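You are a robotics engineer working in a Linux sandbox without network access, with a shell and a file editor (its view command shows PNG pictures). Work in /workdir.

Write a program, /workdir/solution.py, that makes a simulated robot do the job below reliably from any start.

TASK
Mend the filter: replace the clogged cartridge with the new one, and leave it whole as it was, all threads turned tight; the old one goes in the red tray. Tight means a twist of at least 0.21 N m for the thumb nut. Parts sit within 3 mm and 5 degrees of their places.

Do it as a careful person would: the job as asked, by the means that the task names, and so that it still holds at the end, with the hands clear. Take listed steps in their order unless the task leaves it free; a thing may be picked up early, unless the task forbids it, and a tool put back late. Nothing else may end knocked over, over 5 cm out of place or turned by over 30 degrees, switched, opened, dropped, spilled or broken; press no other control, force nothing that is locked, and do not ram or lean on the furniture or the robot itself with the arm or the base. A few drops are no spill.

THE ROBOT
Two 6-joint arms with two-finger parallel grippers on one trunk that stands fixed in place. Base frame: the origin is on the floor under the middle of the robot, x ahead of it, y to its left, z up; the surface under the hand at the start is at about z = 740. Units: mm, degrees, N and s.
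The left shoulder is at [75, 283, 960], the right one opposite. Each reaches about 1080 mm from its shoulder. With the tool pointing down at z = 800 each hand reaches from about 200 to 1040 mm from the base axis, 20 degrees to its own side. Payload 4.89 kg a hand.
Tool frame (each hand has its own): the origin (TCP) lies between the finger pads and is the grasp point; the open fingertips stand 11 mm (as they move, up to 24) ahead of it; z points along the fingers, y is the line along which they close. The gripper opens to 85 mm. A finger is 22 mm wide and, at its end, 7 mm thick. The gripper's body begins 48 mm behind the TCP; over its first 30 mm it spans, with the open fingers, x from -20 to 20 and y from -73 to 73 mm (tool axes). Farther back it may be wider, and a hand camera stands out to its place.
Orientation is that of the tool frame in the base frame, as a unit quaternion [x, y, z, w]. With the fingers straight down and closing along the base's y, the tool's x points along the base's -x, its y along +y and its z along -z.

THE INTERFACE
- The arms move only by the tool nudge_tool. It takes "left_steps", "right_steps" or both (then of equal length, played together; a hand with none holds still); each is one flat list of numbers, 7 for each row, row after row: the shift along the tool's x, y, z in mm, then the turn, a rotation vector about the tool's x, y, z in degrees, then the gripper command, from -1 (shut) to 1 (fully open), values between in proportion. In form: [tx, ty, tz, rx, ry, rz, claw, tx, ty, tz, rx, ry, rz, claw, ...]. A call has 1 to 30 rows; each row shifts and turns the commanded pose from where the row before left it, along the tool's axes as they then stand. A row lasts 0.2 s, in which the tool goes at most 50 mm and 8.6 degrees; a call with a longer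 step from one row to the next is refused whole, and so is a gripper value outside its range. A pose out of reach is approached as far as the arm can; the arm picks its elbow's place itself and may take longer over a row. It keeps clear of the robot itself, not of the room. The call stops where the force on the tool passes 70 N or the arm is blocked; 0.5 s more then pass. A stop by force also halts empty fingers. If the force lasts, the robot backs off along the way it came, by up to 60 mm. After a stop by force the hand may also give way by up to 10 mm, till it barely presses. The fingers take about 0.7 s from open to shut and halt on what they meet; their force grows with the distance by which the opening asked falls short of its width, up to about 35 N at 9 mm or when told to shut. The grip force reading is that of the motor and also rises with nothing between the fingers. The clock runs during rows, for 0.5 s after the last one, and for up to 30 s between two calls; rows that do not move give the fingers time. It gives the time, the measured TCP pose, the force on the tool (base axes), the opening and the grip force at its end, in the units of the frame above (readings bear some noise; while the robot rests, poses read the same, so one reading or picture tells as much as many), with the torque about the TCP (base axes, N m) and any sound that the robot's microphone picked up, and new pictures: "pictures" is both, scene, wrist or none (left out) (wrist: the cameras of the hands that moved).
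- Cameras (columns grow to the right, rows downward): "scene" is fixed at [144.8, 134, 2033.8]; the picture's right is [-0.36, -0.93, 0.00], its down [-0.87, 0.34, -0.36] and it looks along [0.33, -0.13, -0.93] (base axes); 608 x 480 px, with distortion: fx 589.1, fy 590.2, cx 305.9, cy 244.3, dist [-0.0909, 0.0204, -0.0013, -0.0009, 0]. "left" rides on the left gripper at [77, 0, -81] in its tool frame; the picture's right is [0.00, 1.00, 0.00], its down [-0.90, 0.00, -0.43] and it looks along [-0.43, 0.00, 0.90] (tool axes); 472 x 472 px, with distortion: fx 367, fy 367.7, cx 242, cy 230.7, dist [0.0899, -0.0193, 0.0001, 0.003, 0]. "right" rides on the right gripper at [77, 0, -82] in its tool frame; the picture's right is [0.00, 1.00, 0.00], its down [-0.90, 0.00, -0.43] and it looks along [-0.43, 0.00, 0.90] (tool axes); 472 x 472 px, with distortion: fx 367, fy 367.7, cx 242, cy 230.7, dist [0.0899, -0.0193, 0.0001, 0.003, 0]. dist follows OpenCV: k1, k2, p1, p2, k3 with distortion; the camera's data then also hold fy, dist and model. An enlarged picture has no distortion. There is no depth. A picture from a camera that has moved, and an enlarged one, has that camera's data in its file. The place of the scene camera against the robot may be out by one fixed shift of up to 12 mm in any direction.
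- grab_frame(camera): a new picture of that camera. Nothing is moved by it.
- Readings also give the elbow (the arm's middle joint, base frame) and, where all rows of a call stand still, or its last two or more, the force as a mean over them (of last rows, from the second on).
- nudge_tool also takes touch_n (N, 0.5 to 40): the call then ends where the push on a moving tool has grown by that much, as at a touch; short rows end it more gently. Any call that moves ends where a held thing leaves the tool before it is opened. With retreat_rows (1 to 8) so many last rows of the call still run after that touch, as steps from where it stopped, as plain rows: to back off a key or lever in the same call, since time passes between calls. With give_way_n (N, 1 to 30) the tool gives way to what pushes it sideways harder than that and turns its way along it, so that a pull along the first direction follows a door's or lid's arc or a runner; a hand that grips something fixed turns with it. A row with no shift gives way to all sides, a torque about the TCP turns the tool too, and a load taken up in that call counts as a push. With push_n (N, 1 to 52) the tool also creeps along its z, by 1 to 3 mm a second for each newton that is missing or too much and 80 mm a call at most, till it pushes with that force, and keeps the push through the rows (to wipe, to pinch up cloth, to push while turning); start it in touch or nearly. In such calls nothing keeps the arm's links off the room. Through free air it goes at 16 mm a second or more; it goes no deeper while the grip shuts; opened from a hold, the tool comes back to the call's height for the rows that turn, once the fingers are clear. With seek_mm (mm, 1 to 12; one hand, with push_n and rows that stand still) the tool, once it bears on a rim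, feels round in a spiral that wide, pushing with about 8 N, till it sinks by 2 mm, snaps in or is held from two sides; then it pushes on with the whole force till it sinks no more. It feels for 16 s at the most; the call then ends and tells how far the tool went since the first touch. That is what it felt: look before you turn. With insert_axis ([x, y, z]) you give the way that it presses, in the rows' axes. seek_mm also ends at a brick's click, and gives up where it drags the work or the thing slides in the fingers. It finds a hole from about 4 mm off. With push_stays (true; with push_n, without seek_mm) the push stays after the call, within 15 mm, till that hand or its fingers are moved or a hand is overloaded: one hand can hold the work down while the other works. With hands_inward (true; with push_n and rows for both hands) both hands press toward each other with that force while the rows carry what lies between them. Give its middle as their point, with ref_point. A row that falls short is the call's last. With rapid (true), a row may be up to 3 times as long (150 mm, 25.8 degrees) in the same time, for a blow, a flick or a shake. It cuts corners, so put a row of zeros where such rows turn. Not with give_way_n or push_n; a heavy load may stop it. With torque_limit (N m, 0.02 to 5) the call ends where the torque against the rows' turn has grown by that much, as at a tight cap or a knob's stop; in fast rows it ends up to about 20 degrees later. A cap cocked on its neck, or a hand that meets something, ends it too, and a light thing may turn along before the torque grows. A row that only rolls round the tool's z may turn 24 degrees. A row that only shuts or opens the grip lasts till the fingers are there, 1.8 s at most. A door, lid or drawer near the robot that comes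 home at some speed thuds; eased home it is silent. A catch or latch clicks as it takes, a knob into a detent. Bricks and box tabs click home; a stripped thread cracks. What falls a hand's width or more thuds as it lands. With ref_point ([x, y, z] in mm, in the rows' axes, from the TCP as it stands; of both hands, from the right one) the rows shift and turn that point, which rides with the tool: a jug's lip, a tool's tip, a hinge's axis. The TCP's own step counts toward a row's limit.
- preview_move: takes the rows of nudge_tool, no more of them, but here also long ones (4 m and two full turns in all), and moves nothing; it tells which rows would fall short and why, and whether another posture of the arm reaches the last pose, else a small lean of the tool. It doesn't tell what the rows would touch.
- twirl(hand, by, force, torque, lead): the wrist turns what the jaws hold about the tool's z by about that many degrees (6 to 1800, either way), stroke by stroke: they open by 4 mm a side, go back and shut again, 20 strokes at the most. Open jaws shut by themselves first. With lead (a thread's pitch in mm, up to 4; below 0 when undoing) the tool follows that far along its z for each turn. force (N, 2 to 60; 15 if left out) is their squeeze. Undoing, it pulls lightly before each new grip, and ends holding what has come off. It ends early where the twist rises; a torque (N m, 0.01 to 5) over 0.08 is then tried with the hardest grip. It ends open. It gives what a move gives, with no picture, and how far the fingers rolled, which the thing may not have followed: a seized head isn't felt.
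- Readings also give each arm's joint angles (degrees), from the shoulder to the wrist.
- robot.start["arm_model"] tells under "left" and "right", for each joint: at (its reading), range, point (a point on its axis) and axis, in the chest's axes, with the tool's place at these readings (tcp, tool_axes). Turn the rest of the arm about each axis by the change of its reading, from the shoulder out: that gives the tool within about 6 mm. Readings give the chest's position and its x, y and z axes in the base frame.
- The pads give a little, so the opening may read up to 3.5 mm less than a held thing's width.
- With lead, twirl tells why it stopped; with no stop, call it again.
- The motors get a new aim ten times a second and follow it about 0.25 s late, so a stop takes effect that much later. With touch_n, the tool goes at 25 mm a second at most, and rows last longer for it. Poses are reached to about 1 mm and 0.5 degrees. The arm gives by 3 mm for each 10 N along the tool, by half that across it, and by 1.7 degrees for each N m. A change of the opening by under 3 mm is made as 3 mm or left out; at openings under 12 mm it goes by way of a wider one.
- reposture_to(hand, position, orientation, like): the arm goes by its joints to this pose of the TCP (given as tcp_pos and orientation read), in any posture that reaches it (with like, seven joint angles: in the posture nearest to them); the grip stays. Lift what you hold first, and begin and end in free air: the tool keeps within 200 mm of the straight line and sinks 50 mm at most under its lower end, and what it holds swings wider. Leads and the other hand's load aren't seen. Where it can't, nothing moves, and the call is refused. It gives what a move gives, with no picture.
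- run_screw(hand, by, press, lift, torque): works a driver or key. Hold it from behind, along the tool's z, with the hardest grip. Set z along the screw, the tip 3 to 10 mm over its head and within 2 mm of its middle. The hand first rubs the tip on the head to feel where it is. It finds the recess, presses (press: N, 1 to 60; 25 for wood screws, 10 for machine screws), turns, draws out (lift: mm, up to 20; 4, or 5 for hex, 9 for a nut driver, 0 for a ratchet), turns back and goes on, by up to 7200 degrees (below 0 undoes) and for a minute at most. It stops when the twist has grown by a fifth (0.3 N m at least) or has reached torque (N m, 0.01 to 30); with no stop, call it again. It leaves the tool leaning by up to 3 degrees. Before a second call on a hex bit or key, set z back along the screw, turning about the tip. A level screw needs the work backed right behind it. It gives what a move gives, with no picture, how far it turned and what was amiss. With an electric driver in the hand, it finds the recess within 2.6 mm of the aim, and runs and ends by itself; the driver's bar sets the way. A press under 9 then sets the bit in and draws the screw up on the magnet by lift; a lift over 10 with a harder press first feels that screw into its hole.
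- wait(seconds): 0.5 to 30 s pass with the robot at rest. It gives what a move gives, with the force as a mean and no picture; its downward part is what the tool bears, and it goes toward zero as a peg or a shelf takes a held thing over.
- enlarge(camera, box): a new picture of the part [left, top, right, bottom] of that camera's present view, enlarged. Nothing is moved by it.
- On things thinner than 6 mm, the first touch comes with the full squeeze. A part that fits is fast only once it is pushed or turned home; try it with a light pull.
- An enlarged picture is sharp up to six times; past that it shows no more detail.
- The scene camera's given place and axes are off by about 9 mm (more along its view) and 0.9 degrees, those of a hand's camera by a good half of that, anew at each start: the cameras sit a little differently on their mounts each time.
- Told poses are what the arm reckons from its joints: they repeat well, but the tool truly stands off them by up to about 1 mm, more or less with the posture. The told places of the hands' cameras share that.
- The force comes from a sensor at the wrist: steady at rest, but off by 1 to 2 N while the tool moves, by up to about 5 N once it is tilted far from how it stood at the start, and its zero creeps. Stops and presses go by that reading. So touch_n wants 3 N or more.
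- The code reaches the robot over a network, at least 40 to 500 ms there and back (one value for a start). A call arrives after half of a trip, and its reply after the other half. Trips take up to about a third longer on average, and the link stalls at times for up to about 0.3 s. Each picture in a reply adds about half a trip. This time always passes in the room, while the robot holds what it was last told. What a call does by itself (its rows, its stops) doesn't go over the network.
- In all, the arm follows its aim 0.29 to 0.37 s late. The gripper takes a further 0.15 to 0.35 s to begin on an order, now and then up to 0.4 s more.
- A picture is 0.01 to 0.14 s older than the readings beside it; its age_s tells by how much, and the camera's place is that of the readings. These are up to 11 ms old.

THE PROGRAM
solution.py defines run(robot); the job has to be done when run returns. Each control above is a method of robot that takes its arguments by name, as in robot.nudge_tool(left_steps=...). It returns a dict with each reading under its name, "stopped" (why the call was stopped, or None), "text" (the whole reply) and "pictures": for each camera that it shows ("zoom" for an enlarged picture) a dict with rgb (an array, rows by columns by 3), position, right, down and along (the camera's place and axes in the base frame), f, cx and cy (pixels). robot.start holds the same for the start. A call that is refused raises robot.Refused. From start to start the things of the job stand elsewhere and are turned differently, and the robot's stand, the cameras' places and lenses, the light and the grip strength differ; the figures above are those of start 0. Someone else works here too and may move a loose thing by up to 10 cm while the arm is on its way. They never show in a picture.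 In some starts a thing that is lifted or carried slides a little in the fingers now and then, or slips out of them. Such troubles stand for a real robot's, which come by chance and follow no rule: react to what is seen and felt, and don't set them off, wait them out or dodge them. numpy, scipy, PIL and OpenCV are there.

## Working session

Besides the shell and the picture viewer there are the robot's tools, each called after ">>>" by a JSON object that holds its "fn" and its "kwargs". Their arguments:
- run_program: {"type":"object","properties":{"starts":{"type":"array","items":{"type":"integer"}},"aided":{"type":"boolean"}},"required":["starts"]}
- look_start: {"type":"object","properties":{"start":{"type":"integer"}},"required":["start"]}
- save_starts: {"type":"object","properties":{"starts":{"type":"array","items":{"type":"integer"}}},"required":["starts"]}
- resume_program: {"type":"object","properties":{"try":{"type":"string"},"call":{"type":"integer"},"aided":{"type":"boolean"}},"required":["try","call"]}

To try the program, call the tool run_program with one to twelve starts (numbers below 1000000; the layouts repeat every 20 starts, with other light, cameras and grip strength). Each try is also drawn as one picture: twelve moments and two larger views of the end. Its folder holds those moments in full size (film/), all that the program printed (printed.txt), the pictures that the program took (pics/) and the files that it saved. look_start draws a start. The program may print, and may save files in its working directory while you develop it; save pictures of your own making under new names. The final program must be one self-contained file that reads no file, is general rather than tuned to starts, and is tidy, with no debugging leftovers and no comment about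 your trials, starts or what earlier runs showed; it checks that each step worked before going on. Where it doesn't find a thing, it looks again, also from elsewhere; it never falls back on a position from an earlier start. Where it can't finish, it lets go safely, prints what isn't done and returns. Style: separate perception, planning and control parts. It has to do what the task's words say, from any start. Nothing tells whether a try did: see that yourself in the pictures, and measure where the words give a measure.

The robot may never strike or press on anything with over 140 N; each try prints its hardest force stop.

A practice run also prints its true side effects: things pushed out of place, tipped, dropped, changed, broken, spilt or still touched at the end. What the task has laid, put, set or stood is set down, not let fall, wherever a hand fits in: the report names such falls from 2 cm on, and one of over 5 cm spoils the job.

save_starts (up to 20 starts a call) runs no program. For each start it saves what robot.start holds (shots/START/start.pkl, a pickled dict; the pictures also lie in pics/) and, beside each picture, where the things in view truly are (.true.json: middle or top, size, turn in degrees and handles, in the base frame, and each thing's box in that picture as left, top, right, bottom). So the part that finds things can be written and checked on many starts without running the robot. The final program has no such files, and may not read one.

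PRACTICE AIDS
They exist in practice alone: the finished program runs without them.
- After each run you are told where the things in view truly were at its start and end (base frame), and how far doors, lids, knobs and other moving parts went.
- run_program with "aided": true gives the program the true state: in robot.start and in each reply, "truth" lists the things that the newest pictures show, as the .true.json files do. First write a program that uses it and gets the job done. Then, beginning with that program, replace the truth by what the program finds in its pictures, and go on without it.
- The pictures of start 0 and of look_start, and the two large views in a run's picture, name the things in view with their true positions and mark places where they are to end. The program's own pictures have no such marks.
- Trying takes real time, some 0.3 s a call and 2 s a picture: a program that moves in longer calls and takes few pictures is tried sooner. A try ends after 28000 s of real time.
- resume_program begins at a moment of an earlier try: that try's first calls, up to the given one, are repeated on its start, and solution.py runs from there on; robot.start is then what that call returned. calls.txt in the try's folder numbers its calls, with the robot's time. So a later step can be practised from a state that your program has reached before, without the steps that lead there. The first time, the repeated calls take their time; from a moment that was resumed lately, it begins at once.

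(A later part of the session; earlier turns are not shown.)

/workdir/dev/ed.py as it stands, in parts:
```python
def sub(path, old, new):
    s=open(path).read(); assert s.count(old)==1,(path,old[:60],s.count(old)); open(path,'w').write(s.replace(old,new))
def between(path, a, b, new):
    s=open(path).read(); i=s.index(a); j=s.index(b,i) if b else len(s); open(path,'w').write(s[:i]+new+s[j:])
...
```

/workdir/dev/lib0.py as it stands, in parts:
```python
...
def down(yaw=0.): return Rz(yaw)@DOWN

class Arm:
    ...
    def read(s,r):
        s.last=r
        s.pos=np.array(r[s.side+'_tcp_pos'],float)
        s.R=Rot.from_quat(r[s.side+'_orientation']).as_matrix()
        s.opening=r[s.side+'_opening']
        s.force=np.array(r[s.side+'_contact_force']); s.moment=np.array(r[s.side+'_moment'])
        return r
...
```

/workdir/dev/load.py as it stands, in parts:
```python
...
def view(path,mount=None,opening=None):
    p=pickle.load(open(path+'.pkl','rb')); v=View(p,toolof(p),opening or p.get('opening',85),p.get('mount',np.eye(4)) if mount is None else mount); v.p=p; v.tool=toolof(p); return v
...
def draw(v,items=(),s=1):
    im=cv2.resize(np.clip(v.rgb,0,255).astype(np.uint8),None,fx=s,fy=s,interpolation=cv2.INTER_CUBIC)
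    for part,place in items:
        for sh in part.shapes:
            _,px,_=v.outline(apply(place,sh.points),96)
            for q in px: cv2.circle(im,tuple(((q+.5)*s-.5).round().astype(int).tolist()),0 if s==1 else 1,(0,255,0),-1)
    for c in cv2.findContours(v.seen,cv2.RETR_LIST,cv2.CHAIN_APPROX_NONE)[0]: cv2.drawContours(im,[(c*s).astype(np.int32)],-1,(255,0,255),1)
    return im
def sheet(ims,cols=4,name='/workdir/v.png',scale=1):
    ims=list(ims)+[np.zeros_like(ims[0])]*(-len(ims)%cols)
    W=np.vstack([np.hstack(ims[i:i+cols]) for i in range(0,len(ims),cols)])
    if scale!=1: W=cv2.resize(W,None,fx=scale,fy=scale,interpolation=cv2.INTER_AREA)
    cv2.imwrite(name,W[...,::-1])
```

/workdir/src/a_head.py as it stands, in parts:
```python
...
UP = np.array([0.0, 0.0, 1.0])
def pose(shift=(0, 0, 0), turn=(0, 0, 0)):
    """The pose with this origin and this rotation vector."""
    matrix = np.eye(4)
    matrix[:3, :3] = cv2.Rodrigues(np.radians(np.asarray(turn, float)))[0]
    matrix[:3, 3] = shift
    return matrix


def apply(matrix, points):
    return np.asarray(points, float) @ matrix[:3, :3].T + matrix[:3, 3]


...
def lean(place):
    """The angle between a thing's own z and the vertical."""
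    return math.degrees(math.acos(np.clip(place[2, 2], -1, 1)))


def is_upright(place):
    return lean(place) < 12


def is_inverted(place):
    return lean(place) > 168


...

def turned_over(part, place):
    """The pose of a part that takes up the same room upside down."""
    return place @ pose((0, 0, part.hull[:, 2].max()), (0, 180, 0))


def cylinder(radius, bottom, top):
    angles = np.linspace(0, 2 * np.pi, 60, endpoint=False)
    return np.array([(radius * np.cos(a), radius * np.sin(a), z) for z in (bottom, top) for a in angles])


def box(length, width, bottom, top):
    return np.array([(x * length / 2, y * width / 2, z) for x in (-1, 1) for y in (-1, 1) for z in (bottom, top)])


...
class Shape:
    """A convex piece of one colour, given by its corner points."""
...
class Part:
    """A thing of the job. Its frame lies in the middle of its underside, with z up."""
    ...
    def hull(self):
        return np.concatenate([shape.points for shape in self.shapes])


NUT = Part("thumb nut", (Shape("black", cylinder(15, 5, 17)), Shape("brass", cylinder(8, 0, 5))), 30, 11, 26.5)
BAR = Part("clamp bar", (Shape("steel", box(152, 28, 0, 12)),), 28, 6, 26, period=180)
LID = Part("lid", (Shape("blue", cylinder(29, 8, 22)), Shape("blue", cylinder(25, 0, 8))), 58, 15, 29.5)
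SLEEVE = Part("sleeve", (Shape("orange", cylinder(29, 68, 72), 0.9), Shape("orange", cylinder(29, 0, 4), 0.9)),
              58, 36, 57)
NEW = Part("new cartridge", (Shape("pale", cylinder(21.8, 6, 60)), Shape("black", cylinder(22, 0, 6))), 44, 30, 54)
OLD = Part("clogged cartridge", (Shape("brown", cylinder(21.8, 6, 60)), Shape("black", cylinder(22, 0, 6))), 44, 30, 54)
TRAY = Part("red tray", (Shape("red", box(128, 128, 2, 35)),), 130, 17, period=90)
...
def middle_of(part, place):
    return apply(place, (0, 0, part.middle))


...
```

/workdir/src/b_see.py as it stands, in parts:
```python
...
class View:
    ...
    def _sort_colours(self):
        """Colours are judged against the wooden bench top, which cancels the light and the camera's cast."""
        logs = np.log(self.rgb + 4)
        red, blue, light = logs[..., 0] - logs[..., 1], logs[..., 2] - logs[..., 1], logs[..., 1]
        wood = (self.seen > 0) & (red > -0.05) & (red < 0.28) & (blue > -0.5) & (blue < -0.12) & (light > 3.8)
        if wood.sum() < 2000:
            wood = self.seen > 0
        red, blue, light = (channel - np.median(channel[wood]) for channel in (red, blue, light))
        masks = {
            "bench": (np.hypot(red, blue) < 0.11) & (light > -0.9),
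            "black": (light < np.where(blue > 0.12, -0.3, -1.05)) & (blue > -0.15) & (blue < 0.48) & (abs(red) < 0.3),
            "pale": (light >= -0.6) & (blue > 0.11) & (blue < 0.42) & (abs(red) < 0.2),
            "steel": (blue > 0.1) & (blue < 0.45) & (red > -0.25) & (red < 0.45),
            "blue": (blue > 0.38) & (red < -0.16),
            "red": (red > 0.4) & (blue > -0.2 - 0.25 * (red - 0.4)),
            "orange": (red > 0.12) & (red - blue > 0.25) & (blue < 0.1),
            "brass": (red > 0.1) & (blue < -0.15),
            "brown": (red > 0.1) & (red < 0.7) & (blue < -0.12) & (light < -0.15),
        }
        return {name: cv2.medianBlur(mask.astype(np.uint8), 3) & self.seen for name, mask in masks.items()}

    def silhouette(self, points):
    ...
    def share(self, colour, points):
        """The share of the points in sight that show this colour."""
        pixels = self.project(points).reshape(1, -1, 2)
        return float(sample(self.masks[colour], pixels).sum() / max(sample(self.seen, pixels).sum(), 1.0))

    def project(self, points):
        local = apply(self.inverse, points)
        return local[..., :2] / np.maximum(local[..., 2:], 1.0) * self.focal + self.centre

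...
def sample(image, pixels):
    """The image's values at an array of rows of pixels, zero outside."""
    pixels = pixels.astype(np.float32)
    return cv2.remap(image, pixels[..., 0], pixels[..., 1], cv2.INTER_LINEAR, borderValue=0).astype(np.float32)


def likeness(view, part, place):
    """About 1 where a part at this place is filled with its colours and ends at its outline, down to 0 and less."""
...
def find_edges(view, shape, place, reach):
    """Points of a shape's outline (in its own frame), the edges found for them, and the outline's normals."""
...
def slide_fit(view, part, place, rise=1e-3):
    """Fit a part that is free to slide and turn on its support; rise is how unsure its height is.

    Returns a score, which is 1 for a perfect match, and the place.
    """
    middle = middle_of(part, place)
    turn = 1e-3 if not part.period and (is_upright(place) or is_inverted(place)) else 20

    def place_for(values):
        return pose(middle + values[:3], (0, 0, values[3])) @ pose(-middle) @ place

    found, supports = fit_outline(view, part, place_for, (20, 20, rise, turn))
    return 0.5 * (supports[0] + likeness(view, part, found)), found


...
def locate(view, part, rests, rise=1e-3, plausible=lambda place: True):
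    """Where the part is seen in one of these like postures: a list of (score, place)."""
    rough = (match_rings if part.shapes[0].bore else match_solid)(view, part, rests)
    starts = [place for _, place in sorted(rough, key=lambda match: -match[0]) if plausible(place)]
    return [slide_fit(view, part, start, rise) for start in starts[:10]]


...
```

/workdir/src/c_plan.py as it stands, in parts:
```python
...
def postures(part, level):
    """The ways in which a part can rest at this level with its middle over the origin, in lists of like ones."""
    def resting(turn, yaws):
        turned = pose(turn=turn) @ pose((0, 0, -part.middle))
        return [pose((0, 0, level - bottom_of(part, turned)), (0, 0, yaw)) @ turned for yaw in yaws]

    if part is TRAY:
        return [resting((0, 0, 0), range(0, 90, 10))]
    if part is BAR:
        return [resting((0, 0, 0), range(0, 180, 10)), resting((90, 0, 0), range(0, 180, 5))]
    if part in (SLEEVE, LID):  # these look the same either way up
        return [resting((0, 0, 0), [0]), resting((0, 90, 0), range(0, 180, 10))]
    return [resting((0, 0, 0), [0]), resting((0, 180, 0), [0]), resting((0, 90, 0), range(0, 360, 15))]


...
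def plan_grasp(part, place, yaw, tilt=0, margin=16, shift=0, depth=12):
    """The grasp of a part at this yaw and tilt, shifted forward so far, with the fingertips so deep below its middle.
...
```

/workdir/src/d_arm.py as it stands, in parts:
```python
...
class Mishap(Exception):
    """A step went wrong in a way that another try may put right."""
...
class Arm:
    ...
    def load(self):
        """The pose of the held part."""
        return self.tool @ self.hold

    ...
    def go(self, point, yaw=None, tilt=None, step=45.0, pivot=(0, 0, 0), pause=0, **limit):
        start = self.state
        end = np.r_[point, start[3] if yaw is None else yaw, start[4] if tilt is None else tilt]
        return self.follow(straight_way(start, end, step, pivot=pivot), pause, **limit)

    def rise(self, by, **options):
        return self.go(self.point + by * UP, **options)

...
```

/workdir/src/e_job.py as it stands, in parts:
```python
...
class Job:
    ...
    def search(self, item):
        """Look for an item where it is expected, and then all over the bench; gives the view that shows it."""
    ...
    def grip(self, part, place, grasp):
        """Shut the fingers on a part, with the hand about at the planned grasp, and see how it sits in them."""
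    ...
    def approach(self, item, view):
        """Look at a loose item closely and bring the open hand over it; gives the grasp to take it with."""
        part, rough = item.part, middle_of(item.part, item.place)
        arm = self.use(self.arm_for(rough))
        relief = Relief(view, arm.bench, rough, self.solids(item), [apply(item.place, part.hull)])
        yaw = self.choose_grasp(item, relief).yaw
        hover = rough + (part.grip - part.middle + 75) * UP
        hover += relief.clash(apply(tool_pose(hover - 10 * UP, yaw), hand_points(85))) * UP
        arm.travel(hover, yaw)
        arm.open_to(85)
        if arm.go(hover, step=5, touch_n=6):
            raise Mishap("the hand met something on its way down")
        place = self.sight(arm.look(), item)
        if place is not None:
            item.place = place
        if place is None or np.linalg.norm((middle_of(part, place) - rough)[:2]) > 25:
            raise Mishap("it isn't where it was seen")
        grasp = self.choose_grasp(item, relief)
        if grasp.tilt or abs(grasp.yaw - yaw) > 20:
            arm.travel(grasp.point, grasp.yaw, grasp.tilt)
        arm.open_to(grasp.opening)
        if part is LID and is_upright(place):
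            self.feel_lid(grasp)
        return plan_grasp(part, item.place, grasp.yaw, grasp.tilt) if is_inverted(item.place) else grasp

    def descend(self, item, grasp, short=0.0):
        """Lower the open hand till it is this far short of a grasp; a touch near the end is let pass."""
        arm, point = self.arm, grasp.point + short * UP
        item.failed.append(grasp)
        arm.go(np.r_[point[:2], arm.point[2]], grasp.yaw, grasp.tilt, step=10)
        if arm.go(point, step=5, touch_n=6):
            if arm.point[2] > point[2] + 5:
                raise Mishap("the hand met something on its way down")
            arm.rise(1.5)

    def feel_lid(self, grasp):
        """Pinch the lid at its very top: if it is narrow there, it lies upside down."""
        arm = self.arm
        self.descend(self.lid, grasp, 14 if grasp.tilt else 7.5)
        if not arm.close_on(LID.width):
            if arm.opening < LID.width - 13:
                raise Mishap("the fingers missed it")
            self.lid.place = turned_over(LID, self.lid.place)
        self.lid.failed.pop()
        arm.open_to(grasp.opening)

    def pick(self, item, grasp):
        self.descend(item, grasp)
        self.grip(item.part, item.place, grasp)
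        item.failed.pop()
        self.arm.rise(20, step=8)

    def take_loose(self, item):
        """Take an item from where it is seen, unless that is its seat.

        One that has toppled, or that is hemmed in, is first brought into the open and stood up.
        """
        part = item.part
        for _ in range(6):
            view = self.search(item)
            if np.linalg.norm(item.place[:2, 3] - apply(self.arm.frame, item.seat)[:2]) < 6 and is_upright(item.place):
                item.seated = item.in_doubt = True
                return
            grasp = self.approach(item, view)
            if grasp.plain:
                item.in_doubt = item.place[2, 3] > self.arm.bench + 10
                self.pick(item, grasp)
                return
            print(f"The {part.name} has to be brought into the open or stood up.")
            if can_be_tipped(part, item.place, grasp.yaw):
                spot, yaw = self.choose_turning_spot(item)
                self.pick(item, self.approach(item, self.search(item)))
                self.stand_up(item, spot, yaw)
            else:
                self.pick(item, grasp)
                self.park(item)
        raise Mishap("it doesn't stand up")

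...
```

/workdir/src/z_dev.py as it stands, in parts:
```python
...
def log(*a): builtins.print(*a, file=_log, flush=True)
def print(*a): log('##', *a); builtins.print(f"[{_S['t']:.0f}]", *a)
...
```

```bash
cd /workdir/dev; cat > t4.py <<'EOF'
from load import *
ims=[]
for path,part,k in (('016_start17/v102',OLD,2),('016_start0/v077',OLD,1),('016_start17/v094',OLD,2)):
    v=view('/workdir/runs/'+path)
    s,p=max(locate(v,part,postures(part,740)[k]),key=lambda x:x[0])
    im=draw(v,[(part,p)],s=4)
    for sh in part.shapes:
        _,e,_=find_edges(v,sh,p,4)
        for q in e: cv2.circle(im,tuple(((q+.5)*4-.5).round().astype(int).tolist()),1,(255,0,0),-1)
    c=(v.project(middle_of(part,p))*4).astype(int); im=cv2.getRectSubPix(im,(640,640),tuple(c.astype(float))); ims.append(im)
sheet(ims,cols=3,scale=.75)
EOF
python3 t4.py
```

```text
(no output)
```

View /workdir/v.png

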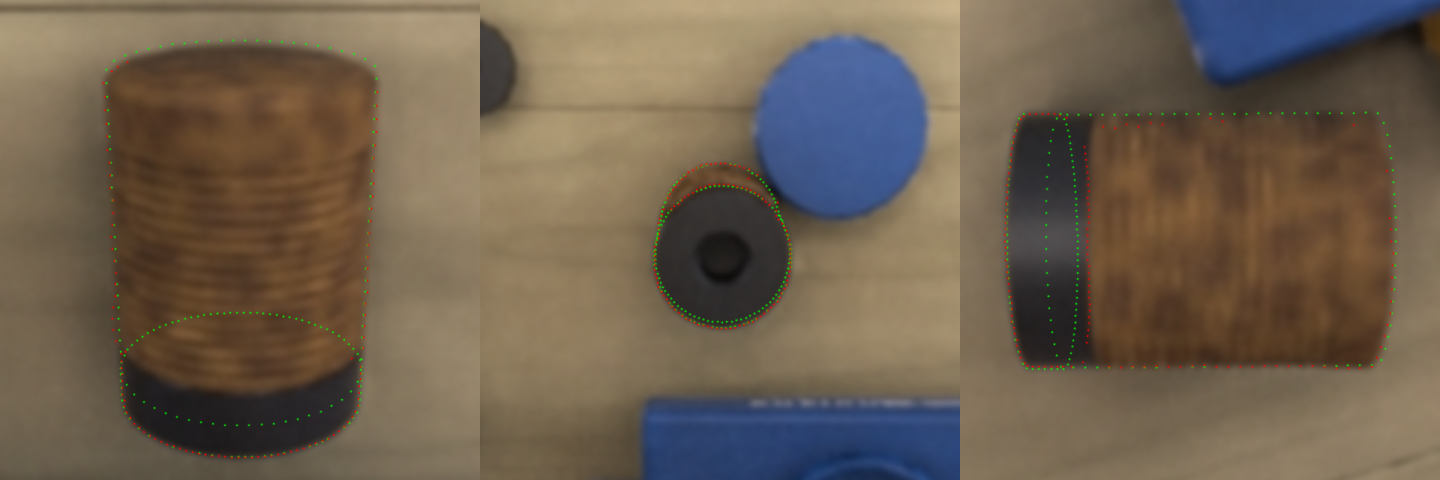

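```bash
cd /workdir/dev; nproc; cat > t4.py <<'EOF'
from load import *
out=[]
for f in sorted(glob.glob('/workdir/runs/01[46]_*/v*.pkl')):
    p=pickle.load(open(f,'rb'))
    for t in p['truth']:
        if 'centre' in t and t['tilt']>12 and t['name'] in('filter lid','new cartridge'):
            d=np.linalg.norm(np.array(t['centre'])-p['position']); 
            out.append((t['name'],round(d),f[14:-4],t['tilt'],t['centre']))
for n in ('filter lid','new cartridge'):
    o=sorted(x for x in out if x[0]==n); print(len(o)); 
    seen=set()
    for x in o:
        k=(x[2].split('/')[0],round(x[3]/30))
        if k not in seen: seen.add(k); print(x)
EOF
python3 t4.py
```

```text
2
361
('filter lid', 121, '016_start18/v050', 17, [532.0, -392.0, 837.0])
('filter lid', 123, '016_start14/v062', 16, [483.0, -50.0, 841.0])
('filter lid', 124, '016_start5/v115', 14, [481.0, -51.0, 841.0])
('filter lid', 129, '014_start6/v060', 59, [633.0, 101.0, 919.0])
('filter lid', 130, '014_start7/v060', 59, [483.0, -50.0, 919.0])
('filter lid', 131, '014_start4/v059', 51, [583.0, 45.0, 917.0])
('filter lid', 131, '016_start16/v144', 173, [533.0, 17.0, 847.0])
('filter lid', 168, '014_start6/v071', 13, [632.0, 103.0, 841.0])
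('filter lid', 169, '014_start4/v067', 20, [584.0, 53.0, 841.0])
('filter lid', 175, '016_start2/v214', 180, [554.0, -90.0, 751.0])
('filter lid', 1106, '016_start13/v076', 180, [135.0, 171.0, 57.0])
62
('new cartridge', 114, '016_start16/v183', 90, [443.0, 330.0, 792.0])
('new cartridge', 119, '016_start18/v151', 180, [351.0, 151.0, 770.0])
('new cartridge', 120, '016_start17/v117', 90, [565.0, 91.0, 762.0])
('new cartridge', 121, '016_start13/v159', 180, [547.0, 233.0, 770.0])
('new cartridge', 121, '016_start5/v174', 90, [406.0, -474.0, 762.0])
('new cartridge', 124, '016_start13/v161', 90, [492.0, 383.0, 793.0])
('new cartridge', 125, '016_start18/v153', 90, [542.0, 229.0, 791.0])
```

```bash
cd /workdir/dev; cat > t4.py <<'EOF'
from load import *
ims=[]
for path in ('016_start2/v214','014_start6/v060','016_start16/v144','016_start17/v117'):
    v=view('/workdir/runs/'+path); ims.append(draw(v))
sheet(ims,cols=4,scale=.75)
EOF
python3 t4.py
```

```text
(no output)
```

View /workdir/v.png

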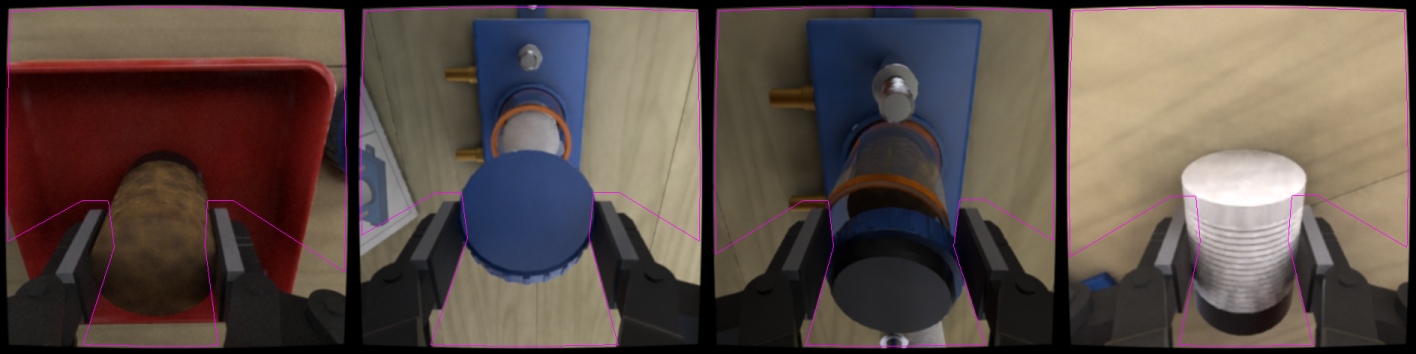

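```bash
cd /workdir; cp -r src src_bak_016; PYTHONPATH=dev python3 - <<'EOF'
from ed import *
sub(A,'Shape("blue", cylinder(25, 0, 8))','Shape("black", cylinder(25, 0, 8))')
sub(A,'NEW = Part("new cartridge", (Shape("pale", cylinder(21.8, 6, 60)), Shape("black", cylinder(22, 0, 6))), 44, 30, 54)\nOLD = Part("clogged cartridge", (Shape("brown", cylinder(21.8, 6, 60)), Shape("black", cylinder(22, 0, 6))), 44, 30, 54)',
 'FOOT = Shape("black", cylinder(22, 0, 12))\nNEW = Part("new cartridge", (Shape("pale", cylinder(21.8, 12, 60)), FOOT), 44, 30, 54)\nOLD = Part("clogged cartridge", (Shape("brown", cylinder(21.8, 12, 60)), FOOT), 44, 30, 54)')
sub(A,'''def turned_over(part, place):
    """The pose of a part that takes up the same room upside down."""
    return place @ pose((0, 0, part.hull[:, 2].max()), (0, 180, 0))


''','')
sub(B,'''        return {name: cv2.medianBlur(mask.astype(np.uint8), 3) & self.seen for name, mask in masks.items()}
''','''        masks = {name: cv2.medianBlur(mask.astype(np.uint8), 3) & self.seen for name, mask in masks.items()}
        tray = cv2.morphologyEx(masks["red"], cv2.MORPH_OPEN, np.ones((7, 7), np.uint8))
        for name in ("orange", "brass", "brown"):
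            masks[name] &= 1 - tray
        return masks
''')
sub(B,'0.5 * (supports[0] + likeness','0.5 * (max(supports) + likeness')
sub(C,'''    if part in (SLEEVE, LID):  # these look the same either way up''','''    if part is SLEEVE:  # it is the same either way up''')
sub(J,'''        if part is LID and is_upright(place):
            self.feel_lid(grasp)
        return plan_grasp(part, item.place, grasp.yaw, grasp.tilt) if is_inverted(item.place) else grasp

    def descend(self, item, grasp, short=0.0):
        """Lower the open hand till it is this far short of a grasp; a touch near the end is let pass."""
        arm, point = self.arm, grasp.point + short * UP
        item.failed.append(grasp)
        arm.go(np.r_[point[:2], arm.point[2]], grasp.yaw, grasp.tilt, step=10)
        if arm.go(point, step=5, touch_n=6):
            if arm.point[2] > point[2] + 5:
                raise Mishap("the hand met something on its way down")
            arm.rise(1.5)
''','''        return grasp
''')
between(J,'    def feel_lid(','    def take_loose(','''    def pick(self, item, grasp):
        """Lower the open hand to a grasp, letting a touch near the end pass, and lift the item a little."""
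        arm, point = self.arm, grasp.point
        item.failed.append(grasp)
        arm.go(np.r_[point[:2], arm.point[2]], grasp.yaw, grasp.tilt, step=10)
        if arm.go(point, step=5, touch_n=6):
            if arm.point[2] > point[2] + 5:
                raise Mishap("the hand met something on its way down")
            arm.rise(1.5)
        self.grip(item.part, item.place, grasp)
        item.failed.pop()
        arm.rise(20, step=8)

''')
EOF
cat dev/ed.py; sed -n '/def pick/,/def take_loose/p' src/e_job.py; python3 - <<'EOF'
import pickle
p=pickle.load(open('/workdir/runs/016_start12/v044.pkl','rb'))
for t in p['truth']: print(t)
EOF
```

```text
def sub(path, old, new):
    s=open(path).read(); assert s.count(old)==1,(path,old[:60],s.count(old)); open(path,'w').write(s.replace(old,new))
def between(path, a, b, new):
    s=open(path).read(); i=s.index(a); j=s.index(b,i) if b else len(s); open(path,'w').write(s[:i]+new+s[j:])
A,B,C,D,J,Z=('/workdir/src/'+n+'.py' for n in ('a_head','b_see','c_plan','d_arm','e_job','z_dev'))
    def pick(self, item, grasp):
        """Lower the open hand to a grasp, letting a touch near the end pass, and lift the item a little."""
        arm, point = self.arm, grasp.point
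        item.failed.append(grasp)
        arm.go(np.r_[point[:2], arm.point[2]], grasp.yaw, grasp.tilt, step=10)
        if arm.go(point, step=5, touch_n=6):
            if arm.point[2] > point[2] + 5:
                raise Mishap("the hand met something on its way down")
            arm.rise(1.5)
        self.grip(item.part, item.place, grasp)
        item.failed.pop()
        arm.rise(20, step=8)

    def take_loose(self, item):
{'name': 'new cartridge', 'centre': [669.0, 85.0, 770.0], 'size': [44.0, 44.0, 60.0], 'yaw': 134.0, 'tilt': 0, 'foot_top_z': [740.0, 800.0]}
{'name': 'clear sleeve', 'centre': [564.0, -330.0, 780.0], 'size': [58.0, 58.0, 72.0], 'yaw': -85.0, 'tilt': 0, 'foot_top_z': [744.0, 816.0]}
{'name': 'filter lid', 'centre': [404.0, -31.0, 751.0], 'size': [58.0, 58.0, 22.0], 'yaw': -84.0, 'tilt': 0, 'foot_top_z': [740.0, 762.0]}
{'name': 'clamp bar', 'centre': [413.0, -251.0, 746.0], 'size': [152.0, 28.0, 12.0], 'yaw': -90.0, 'tilt': 0, 'foot_top_z': [740.0, 752.0]}
{'name': 'thumb nut', 'centre': [424.0, -119.0, 748.0], 'size': [30.0, 30.0, 17.0], 'yaw': -45.0, 'tilt': 0, 'foot_top_z': [740.0, 757.0]}
{'name': 'thumb nut', 'centre': [494.0, -170.0, 748.0], 'size': [30.0, 30.0, 17.0], 'yaw': -53.0, 'tilt': 0, 'foot_top_z': [740.0, 757.0]}
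{'name': 'clogged cartridge', 'centre': [533.0, 0.0, 792.0], 'size': [44.0, 44.0, 60.0], 'yaw': -90.0, 'tilt': 0, 'foot_top_z': [762.0, 822.0]}
{'name': 'red tray', 'top': [588.0, -301.0, 744.0], 'size': [120.0, 120.0], 'yaw': -180.0}
{'name': 'red tray', 'centre': [588.0, -301.0, 757.0], 'size': [130.0, 130.0, 35.0], 'yaw': -90.0, 'tilt': 0, 'foot_top_z': [740.0, 775.0]}
{'name': 'leaflet', 'centre': [914.0, -46.0, 873.0], 'size': [420.0, 193.0, 265.0], 'yaw': -100.0, 'tilt': 0, 'foot_top_z': [740.0, 1005.0]}
```

```bash
cd /workdir/dev; cat > bench.py <<'EOF'
import os; os.environ['OMP_NUM_THREADS']=os.environ['OPENBLAS_NUM_THREADS']='1'
from load import *
import re,random
from multiprocessing import Pool
cv2.setNumThreads(1)
NAMES={NUT:'thumb nut',BAR:'clamp bar',LID:'filter lid',SLEEVE:'clear sleeve',NEW:'new cartridge',OLD:'clogged cartridge'}
def paths():
    out=[]
    for d in sorted(glob.glob('/workdir/runs/016_*')):
        L=open(d+'/log.txt').read().split('\n'); seen=set()
        for a,b in zip(L,L[1:]):
            if 'VIEW' in a and 'sight' in b:
                n=re.search(r'v\d+',a).group(); p=pickle.load(open(f'{d}/{n}.pkl','rb'))
                if not p['truth'] or p['opening']<80: continue
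                key=(tuple(np.round(p['position'],-1)),str(sorted(str(np.round(t['centre'],-1)) for t in p['truth'] if 'centre' in t)))
                if key in seen: continue
                seen.add(key); out.append(f'{d}/{n}')
    return out
def centre(part,place): return apply(place,(0,0,part.hull[:,2].max()/2))
def one(path):
    v=view(path); res=[]
    for part,name in NAMES.items():
        T=[t for t in v.p['truth'] if t['name']==name and 'centre' in t]
        around=cylinder(np.ptp(part.hull[:,0])/2+15,0,0)
        C=[(s,p) for rests in postures(part,740.) for s,p in locate(v,part,rests,plausible=lambda p: v.share('bench',np.r_[middle_of(part,p)[:2],740]+around)>0.2)]
        lab=[]
        for s,p in C:
            ok=[k for k,t in enumerate(T) if np.linalg.norm(centre(part,p)-t['centre'])<7 and (abs(lean(p)-t['tilt'])<25 or part in(SLEEVE,BAR) and abs(lean(p)+t['tilt']-180)<25)]
            near=[k for k,t in enumerate(T) if np.linalg.norm((centre(part,p)-t['centre'])[:2])<35]
            lab.append((s,ok[0] if ok else -2 if near else -1,centre(part,p),round(lean(p))))
        vis=[]
        for k,t in enumerate(T):
            if t['foot_top_z'][0]<746 and t['foot_top_z'][0]>730:
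                r=max(t['size'])/2; pts=np.array(t['centre'])+(cylinder(r,0,0) if part is not BAR else apply(pose(turn=(0,0,t['yaw'])),box(152,28,0,0)))
                if sample(v.seen,v.project(pts)[None]).mean()>.95: vis.append((k,t['tilt'],t['centre']))
        res.append((path[14:],name,lab,vis))
    return res
if __name__=='__main__':
    P=paths(); random.Random(1).shuffle(P); print(len(P)); P=P[:int(sys.argv[1])]; t=time.time()
    with Pool(2) as pool: R=sum(pool.map(one,P,4),[])
    pickle.dump(R,open('bench.pkl','wb')); print(time.time()-t)
EOF
cat > bstat.py <<'EOF'
import pickle,numpy as np,collections,sys
np.set_printoptions(suppress=True,precision=2,linewidth=220)
R=pickle.load(open('bench.pkl','rb')); TH=float(sys.argv[1]) if len(sys.argv)>1 else .6
S=collections.defaultdict(list); F=collections.defaultdict(list); W=[]
for path,name,lab,vis in R:
    for k,tilt,c in vis:
        s=max([l[0] for l in lab if l[1]==k],default=0); S[name,round(tilt/30)*30].append((s,path))
        w=max([(l[0],l[3]) for l in lab if l[1]==-2 and np.linalg.norm((l[2]-c)[:2])<35],default=(0,0))
        if w[0]>max(s,TH): W.append((name,path,tilt,round(s,2),round(w[0],2),w[1]))
    f=max([l for l in lab if l[1]==-1],default=None,key=lambda l:l[0])
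    if f and f[0]>TH-.1: F[name].append((round(f[0],2),path[4:],f[2].astype(int).tolist(),f[3]))
for k in sorted(S):
    s=np.array([x[0] for x in S[k]]); print(k,len(s),'pct 5/25/50',np.percentile(s,[5,25,50]),'miss',(s<TH).sum(),[(round(a,2),b[4:]) for a,b in sorted(S[k])[:3] if a<TH])
for n in F: print('FALSE',n,len(F[n]),sum(f[0]>TH for f in F[n]),sorted(F[n],reverse=True)[:5])
print('wrong posture',len(W)); [print('  ',w) for w in W[:12]]
EOF
timeout 570 python3 bench.py 260; python3 bstat.py
```

```text
673
174.5656921863556
('clamp bar', 0) 43 pct 5/25/50 [0.06 0.65 0.82] miss 4 [(0, 'start18/v143'), (0, 'start2/v073'), (0, 'start2/v153')]
('clamp bar', 180) 1 pct 5/25/50 [0.9 0.9 0.9] miss 0 []
('clear sleeve', 0) 15 pct 5/25/50 [0.   0.   0.69] miss 6 [(0, 'start12/v044'), (0, 'start12/v045'), (0, 'start12/v047')]
('clear sleeve', 90) 2 pct 5/25/50 [0.85 0.86 0.86] miss 0 []
('clogged cartridge', 0) 7 pct 5/25/50 [0.   0.43 0.86] miss 2 [(0, 'start18/v143'), (0, 'start5/v160')]
('clogged cartridge', 90) 15 pct 5/25/50 [0.69 0.7  0.76] miss 0 []
('clogged cartridge', 180) 2 pct 5/25/50 [0.85 0.85 0.86] miss 0 []
('filter lid', 0) 18 pct 5/25/50 [0.79 0.86 0.89] miss 0 []
('filter lid', 30) 2 pct 5/25/50 [0.69 0.72 0.77] miss 0 []
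('filter lid', 180) 9 pct 5/25/50 [0.79 0.8  0.81] miss 0 []
('new cartridge', 0) 65 pct 5/25/50 [0.87 0.94 0.95] miss 0 []
('new cartridge', 90) 5 pct 5/25/50 [0.75 0.75 0.84] miss 0 []
('new cartridge', 180) 4 pct 5/25/50 [0.13 0.66 0.9 ] miss 1 [(0, 'start18/v143')]
('thumb nut', 0) 119 pct 5/25/50 [0.81 0.85 0.86] miss 2 [(0, 'start1/v029'), (0, 'start1/v030')]
('thumb nut', 90) 4 pct 5/25/50 [0.   0.   0.36] miss 2 [(0, 'start18/v047'), (0, 'start18/v064')]
('thumb nut', 180) 3 pct 5/25/50 [0.77 0.79 0.83] miss 0 []
FALSE clamp bar 177 46 [(0.71, 'start17/v070', [863, -358, 745], 0), (0.69, 'start12/v044', [862, -245, 754], 90), (0.68, 'start18/v047', [889, -297, 753], 90), (0.68, 'start16/v126', [903, -282, 754], 90), (0.68, 'start1/v064', [640, -374, 746], 0)]
FALSE thumb nut 44 12 [(0.72, 'start0/v155', [948, 352, 755], 90), (0.68, 'start13/v014', [976, -232, 755], 90), (0.67, 'start19/v014', [824, -224, 755], 90), (0.65, 'start5/v130', [913, -314, 755], 90), (0.65, 'start18/v066', [954, -281, 755], 90)]
FALSE filter lid 52 5 [(0.78, 'start18/v144', [336, 165, 750], 180), (0.73, 'start18/v146', [357, 154, 750], 180), (0.72, 'start13/v157', [554, 233, 750], 180), (0.67, 'start0/v077', [476, -5, 750], 180), (0.65, 'start0/v074', [456, -4, 750], 180)]
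FALSE clogged cartridge 44 12 [(0.88, 'start18/v146', [351, 150, 769], 180), (0.86, 'start13/v157', [546, 232, 769], 180), (0.81, 'start2/v047', [555, -80, 770], 180), (0.78, 'start18/v144', [352, 150, 769], 180), (0.74, 'start2/v052', [536, -84, 769], 180)]
FALSE new cartridge 32 14 [(0.85, 'start0/v077', [468, -6, 769], 180), (0.8, 'start2/v047', [555, -80, 769], 180), (0.72, 'start2/v052', [536, -84, 769], 180), (0.66, 'start2/v072', [547, -70, 769], 180), (0.66, 'start16/v168', [514, -151, 769], 180)]
FALSE clear sleeve 1 0 [(0.51, 'start16/v137', [379, -776, 769], 90)]
wrong posture 12
   ('clamp bar', '016_start18/v057', 0, 0.62, 0.84, 90)
   ('clamp bar', '016_start2/v153', 0, 0, 0.73, 0)
   ('clamp bar', '016_start2/v047', 0, 0.6, 0.64, 90)
   ('thumb nut', '016_start0/v149', 0, 0.85, 0.86, 90)
   ('clamp bar', '016_start0/v149', 0, 0.62, 0.68, 90)
   ('thumb nut', '016_start1/v036', 0, 0.85, 0.87, 90)
   ('thumb nut', '016_start18/v064', 0, 0.86, 0.86, 90)
   ('clamp bar', '016_start18/v064', 0, 0.56, 0.88, 90)
   ('thumb nut', '016_start13/v056', 0, 0.83, 0.85, 90)
   ('clamp bar', '016_start2/v073', 0, 0, 0.71, 0)
   ('clamp bar', '016_start18/v143', 0, 0, 0.88, 0)
   ('thumb nut', '016_start17/v101', 0, 0.64, 0.7, 90)
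```

```bash
cd /workdir/dev; cat > t5.py <<'EOF'
# usage: t5.py PART path... : best sighting per posture group drawn
from load import *
part=globals()[sys.argv[1]]; ims=[]
for path in sys.argv[2:]:
    v=view('/workdir/runs/'+path); around=cylinder(np.ptp(part.hull[:,0])/2+15,0,0)
    C=[max(locate(v,part,r,plausible=lambda p: v.share('bench',np.r_[middle_of(part,p)[:2],740]+around)>0.2),key=lambda x:x[0],default=None) for r in postures(part,740.)]
    C=[c for c in C if c]
    print(path,[(round(s,2),round(likeness(v,part,p),2),middle_of(part,p).round().tolist(),round(lean(p))) for s,p in C],[(t['centre'],t['tilt']) for t in v.p['truth'] if t['name'].split()[-1]==part.name.split()[-1] and 'centre' in t])
    if not C: ims.append(cv2.resize(draw(v),(480,480))); continue
    p=max(C,key=lambda x:x[0])[1]; im=draw(v,[(part,p)],s=3)
    ims.append(cv2.getRectSubPix(im,(480,480),tuple((v.project(middle_of(part,p))*3).astype(float))))
sheet(ims,cols=min(4,len(ims)),scale=.75)
EOF
python3 t5.py BAR 016_start18/v057 016_start2/v153 016_start2/v047 016_start18/v064 016_start18/v143 016_start0/v149 016_start1/v064 016_start17/v070
```

```text
016_start18/v057 [(0.62, 0.75, [507.0, -232.0, 746.0], 0), (0.84, 0.9, [500.0, -232.0, 754.0], 90)] [([503.0, -231.0, 746.0], 0)]
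016_start2/v153 [(0.73, 0.94, [435.0, -159.0, 746.0], 0), (0.56, 0.73, [791.0, -22.0, 754.0], 90)] [([433.0, -151.0, 746.0], 0)]
016_start2/v047 [(0.66, 0.89, [796.0, -26.0, 746.0], 0), (0.64, 0.88, [436.0, -153.0, 754.0], 90)] [([433.0, -151.0, 746.0], 0)]
016_start18/v064 [(0.56, 0.65, [892.0, -286.0, 746.0], 0), (0.88, 0.94, [500.0, -229.0, 754.0], 90)] [([503.0, -231.0, 746.0], 0)]
016_start18/v143 [(0.88, 0.92, [502.0, -238.0, 746.0], 0), (0.39, 0.51, [503.0, -238.0, 754.0], 90)] [([503.0, -231.0, 746.0], 0)]
016_start0/v149 [(0.62, 0.84, [476.0, -210.0, 746.0], 0), (0.68, 0.92, [472.0, -209.0, 754.0], 90)] [([473.0, -211.0, 746.0], 0)]
016_start1/v064 [(0.68, 0.74, [640.0, -375.0, 746.0], 0), (0.54, 0.57, [632.0, -368.0, 754.0], 90)] [([354.0, -232.0, 746.0], 0)]
016_start17/v070 [(0.71, 0.76, [863.0, -359.0, 746.0], 0), (0.63, 0.51, [913.0, -445.0, 754.0], 90)] [([454.0, -230.0, 746.0], 0)]
```

View /workdir/v.png

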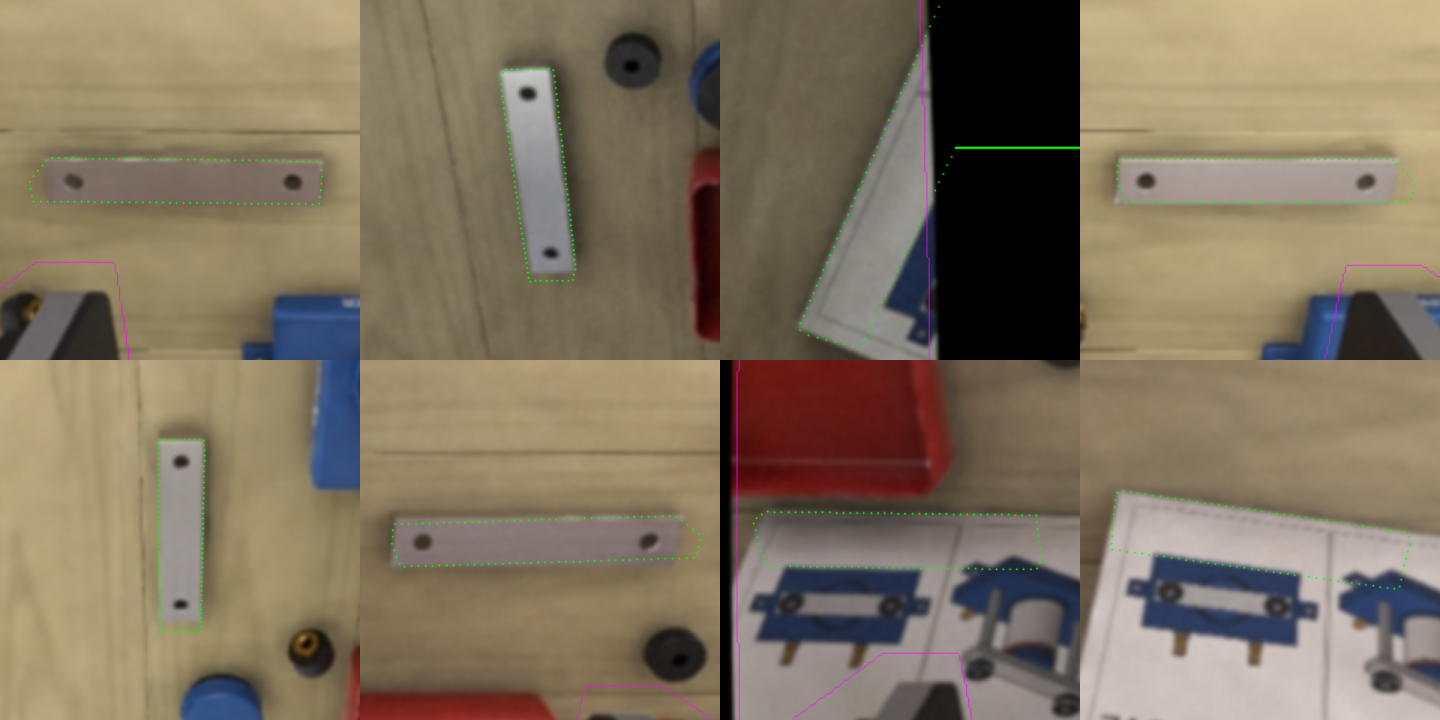

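```bash
cd /workdir; grep -h -B7 -A2 "held up" runs/016_start0/log.txt | cut -c1-230; grep -h -B12 "clamp bar: it slipped" runs/016_start16/log.txt | cut -c1-200;  grep -h -B9 "new cartridge: the fingers missed" runs/016_start13/log.txt | cut -c1-200; grep -h -B9 "thumb nut: the fingers missed" runs/016_start2/log.txt | cut -c1-200
```

```text
    VIEW v057 #416 clesle [583, 50, 798]; fillid [457, 43, 751]; clocar [583, 50, 792]
  = sight [458.   41.9 740.6] z-axis [0. 0. 1.] yaw 0.0
  = choose_grasp yaw 90 tilt 0 width 58 open 74 plain True
    #418 t875 r [457.9  43.  846.1] yaw 90 tilt 0 w -53 d [-0.05 -0.07 -1.  ] op 74.4 F [0.4, 0.1, 0.5] Mz 0.04  
    #419 t877 r [457.9  43.  846.1] yaw 90 tilt -0 w -53 d [ 0.1 -1.1 -1. ] op 74.4 F [0.3, 0.3, 0.7] Mz 0.04  
    #420 t881 r [458.4  42.2 779. ] yaw 90 tilt -0 w -53 d [-0.4 -0.3 -1.4] op 74.4 F [0.8, 0.5, 0.6] Mz 0.05  {'touch_n': 6}
    #421 t884 r [459.1  43.5 786.2] yaw 90 tilt -0 w -53 d [0. 0. 0.] op 0.0 F [0.1, -0.3, 1.4] Mz 0.01  the held thing left the tool; the comma 
## The lid: the arm was held up.
    #422 t886 r [459.2  43.6 785.8] yaw 90 tilt -0 w -53 d [-0.1 -0.1  0.4] op 74.4 F [0.2, -0.2, 0.1] Mz 0.03  
>> take lid
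--
    VIEW v059 #431 clesle [583, 50, 798]; fillid [471, 44, 751]; clocar [583, 50, 792]
  = sight [472.27  42.62 740.6 ] z-axis [0. 0. 1.] yaw 0.0
  = choose_grasp yaw 90 tilt 0 width 58 open 74 plain True
    #433 t907 r [472.1  45.5 846. ] yaw 90 tilt 0 w -54 d [-0.46 -1.42 -0.9 ] op 74.4 F [0.1, 0.2, -0.2] Mz 0.02  
    #434 t908 r [472.7  44.1 845.9] yaw 90 tilt -0 w -54 d [-0.43 -1.48 -0.8 ] op 74.4 F [0.7, 0.0, -0.1] Mz 0.02  
    #435 t912 r [472.8  43.6 779.3] yaw 90 tilt -0 w -54 d [-0.53 -0.98 -1.7 ] op 74.4 F [0.4, 0.0, 1.0] Mz 0.03  {'touch_n': 6}
    #436 t914 r [473.7  44.8 786.5] yaw 90 tilt -0 w -54 d [0. 0. 0.] op 0.0 F [1.0, 0.3, 1.2] Mz 0.03  the held thing left the tool; the comma 
## The lid: the arm was held up.
    #437 t916 r [474.2  45.  786.1] yaw 90 tilt -0 w -54 d [-0.5 -0.2  0.4] op 74.1 F [0.1, 0.0, 0.5] Mz 0.02  
>> take lid
  = sight [429.65  -7.2  740.1 ] z-axis [0. 0. 1.] yaw 87.6
  = choose_grasp yaw 88 tilt 0 width 28 open 44 plain False
    #490 t866 r [428.5  -8.  842.2] yaw 87 tilt 0 w -53 d [ 0.51  0.9  -1.1 ] op 44.0 F [0.0, -0.8, 0.4] Mz 0.01  
## The clamp bar has to be brought into the open or stood up.
    #491 t868 r [427.5 -48.  842.2] yaw 88 tilt -0 w -57 d [ 0.48  0.83 -1.1 ] op 44.0 F [0.4, -0.8, -0.1] Mz -0.03  
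    #492 t872 r [426.8 -47.6 767.1] yaw 88 tilt 0 w -57 d [ 1.18  0.43 -1.  ] op 44.0 F [-0.2, -0.8, 0.0] Mz -0.01  {'touch_n': 6}
    #493 t873 r [426.7 -47.6 767.3] yaw 88 tilt 0 w -57 d [ 1.28  0.43 -1.2 ] op 27.9 F [-0.2, -0.9, 0.2] Mz -0.02  
    VIEW v110 #494 clesle [533, -1, 798]; fillid [534, -1, 837]; clabar [429, -7, 746] tilt 180; clocar [533, 0, 792]
  = gauge clamp bar was [-40.48   0.    27.2 ] now [-40.89  -0.    27.2 ]
    #495 t874 r [426.8 -46.9 787. ] yaw 88 tilt -0 w -57 d [ 1.18 -0.27 -0.9 ] op 27.9 F [0.4, -1.5, -1.9] Mz -0.02  
>> park clamp bar
    #497 t876 r [426.9 -47.7 887.8] yaw 88 tilt -0 w -57 d [0. 0. 0.] op 0.0 F [-0.1, -1.0, -0.2] Mz -0.02  the held thing left the tool; the comma 
## The clamp bar: it slipped out of the fingers.
    #723 t1200 l [716.7 218.3 934.6] yaw -90 tilt -0 w 84 d [-0.53 -0.2   0.  ] op 85.1 F [0.0, -1.0, -0.2] Mz 0.03  
    #724 t1205 l [716.7 217.3 869. ] yaw -90 tilt 0 w 84 d [-0.53  0.8  -0.4 ] op 85.1 F [1.1, -0.4, -0.1] Mz 0.04  {'touch_n': 6}
    VIEW v150 #725 newcar [718, 218, 770]
  = sight [717.12 218.53 739.6 ] z-axis [0. 0. 1.] yaw 0.0
  = choose_grasp yaw -90 tilt 0 width 44 open 60 plain True
    #727 t1207 l [716.7 217.3 869. ] yaw -90 tilt 0 w 84 d [-0.53  0.8  -0.4 ] op 60.5 F [0.9, -0.4, 0.0] Mz 0.04  
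    #728 t1208 l [717.7 217.3 868. ] yaw -90 tilt -0 w 84 d [-0.58  1.23  0.6 ] op 60.5 F [0.9, -0.7, -0.4] Mz 0.04  
    #729 t1212 l [717.8 218.  793.8] yaw -90 tilt -0 w 84 d [-0.68  0.53 -0.2 ] op 60.5 F [0.2, -0.8, 0.2] Mz 0.03  {'touch_n': 6}
    #730 t1214 l [717.8 218.  793.8] yaw -90 tilt -0 w 84 d [-0.68  0.53 -0.2 ] op 0.0 F [0.2, -1.1, -0.1] Mz 0.01  
## The new cartridge: the fingers missed it.
    #186 t341 r [465.7 -34.9 934.4] yaw 91 tilt -0 w -61 d [-0.64 -0.2   0.4 ] op 85.0 F [0.1, -0.1, 0.6] Mz -0.02  
    #187 t346 r [465.9 -35.  836.9] yaw 91 tilt -0 w -61 d [-0.84 -0.1  -0.6 ] op 85.0 F [0.7, -0.4, 0.7] Mz 0.0  {'touch_n': 6}
    VIEW v023 #188 thunut [465, -36, 748] tilt 180; thunut [494, -71, 748]
  = sight [464.98 -34.93 756.8 ] z-axis [ 0. -0. -1.] yaw 180.0
  = choose_grasp yaw 91 tilt 0 width 30 open 46 plain False
    #190 t349 r [465.9 -35.  836.9] yaw 91 tilt -0 w -61 d [-0.84 -0.1  -0.6 ] op 46.5 F [0.5, -0.1, 0.8] Mz 0.01  
    #191 t350 r [465.9 -35.  836.9] yaw 91 tilt -0 w -61 d [-0.92  0.07 -0.6 ] op 46.5 F [0.6, -0.6, 0.8] Mz 0.0  
    #192 t354 r [466.2 -34.6 765.6] yaw 91 tilt -0 w -61 d [-1.22 -0.33  0.2 ] op 46.5 F [0.2, -0.2, 0.6] Mz 0.01  {'touch_n': 6}
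    #193 t356 r [466.2 -34.7 765.7] yaw 91 tilt -0 w -61 d [-1.22 -0.23  0.1 ] op 0.0 F [0.2, -0.4, 0.3] Mz 0.01  
## The thumb nut: the fingers missed it.
```

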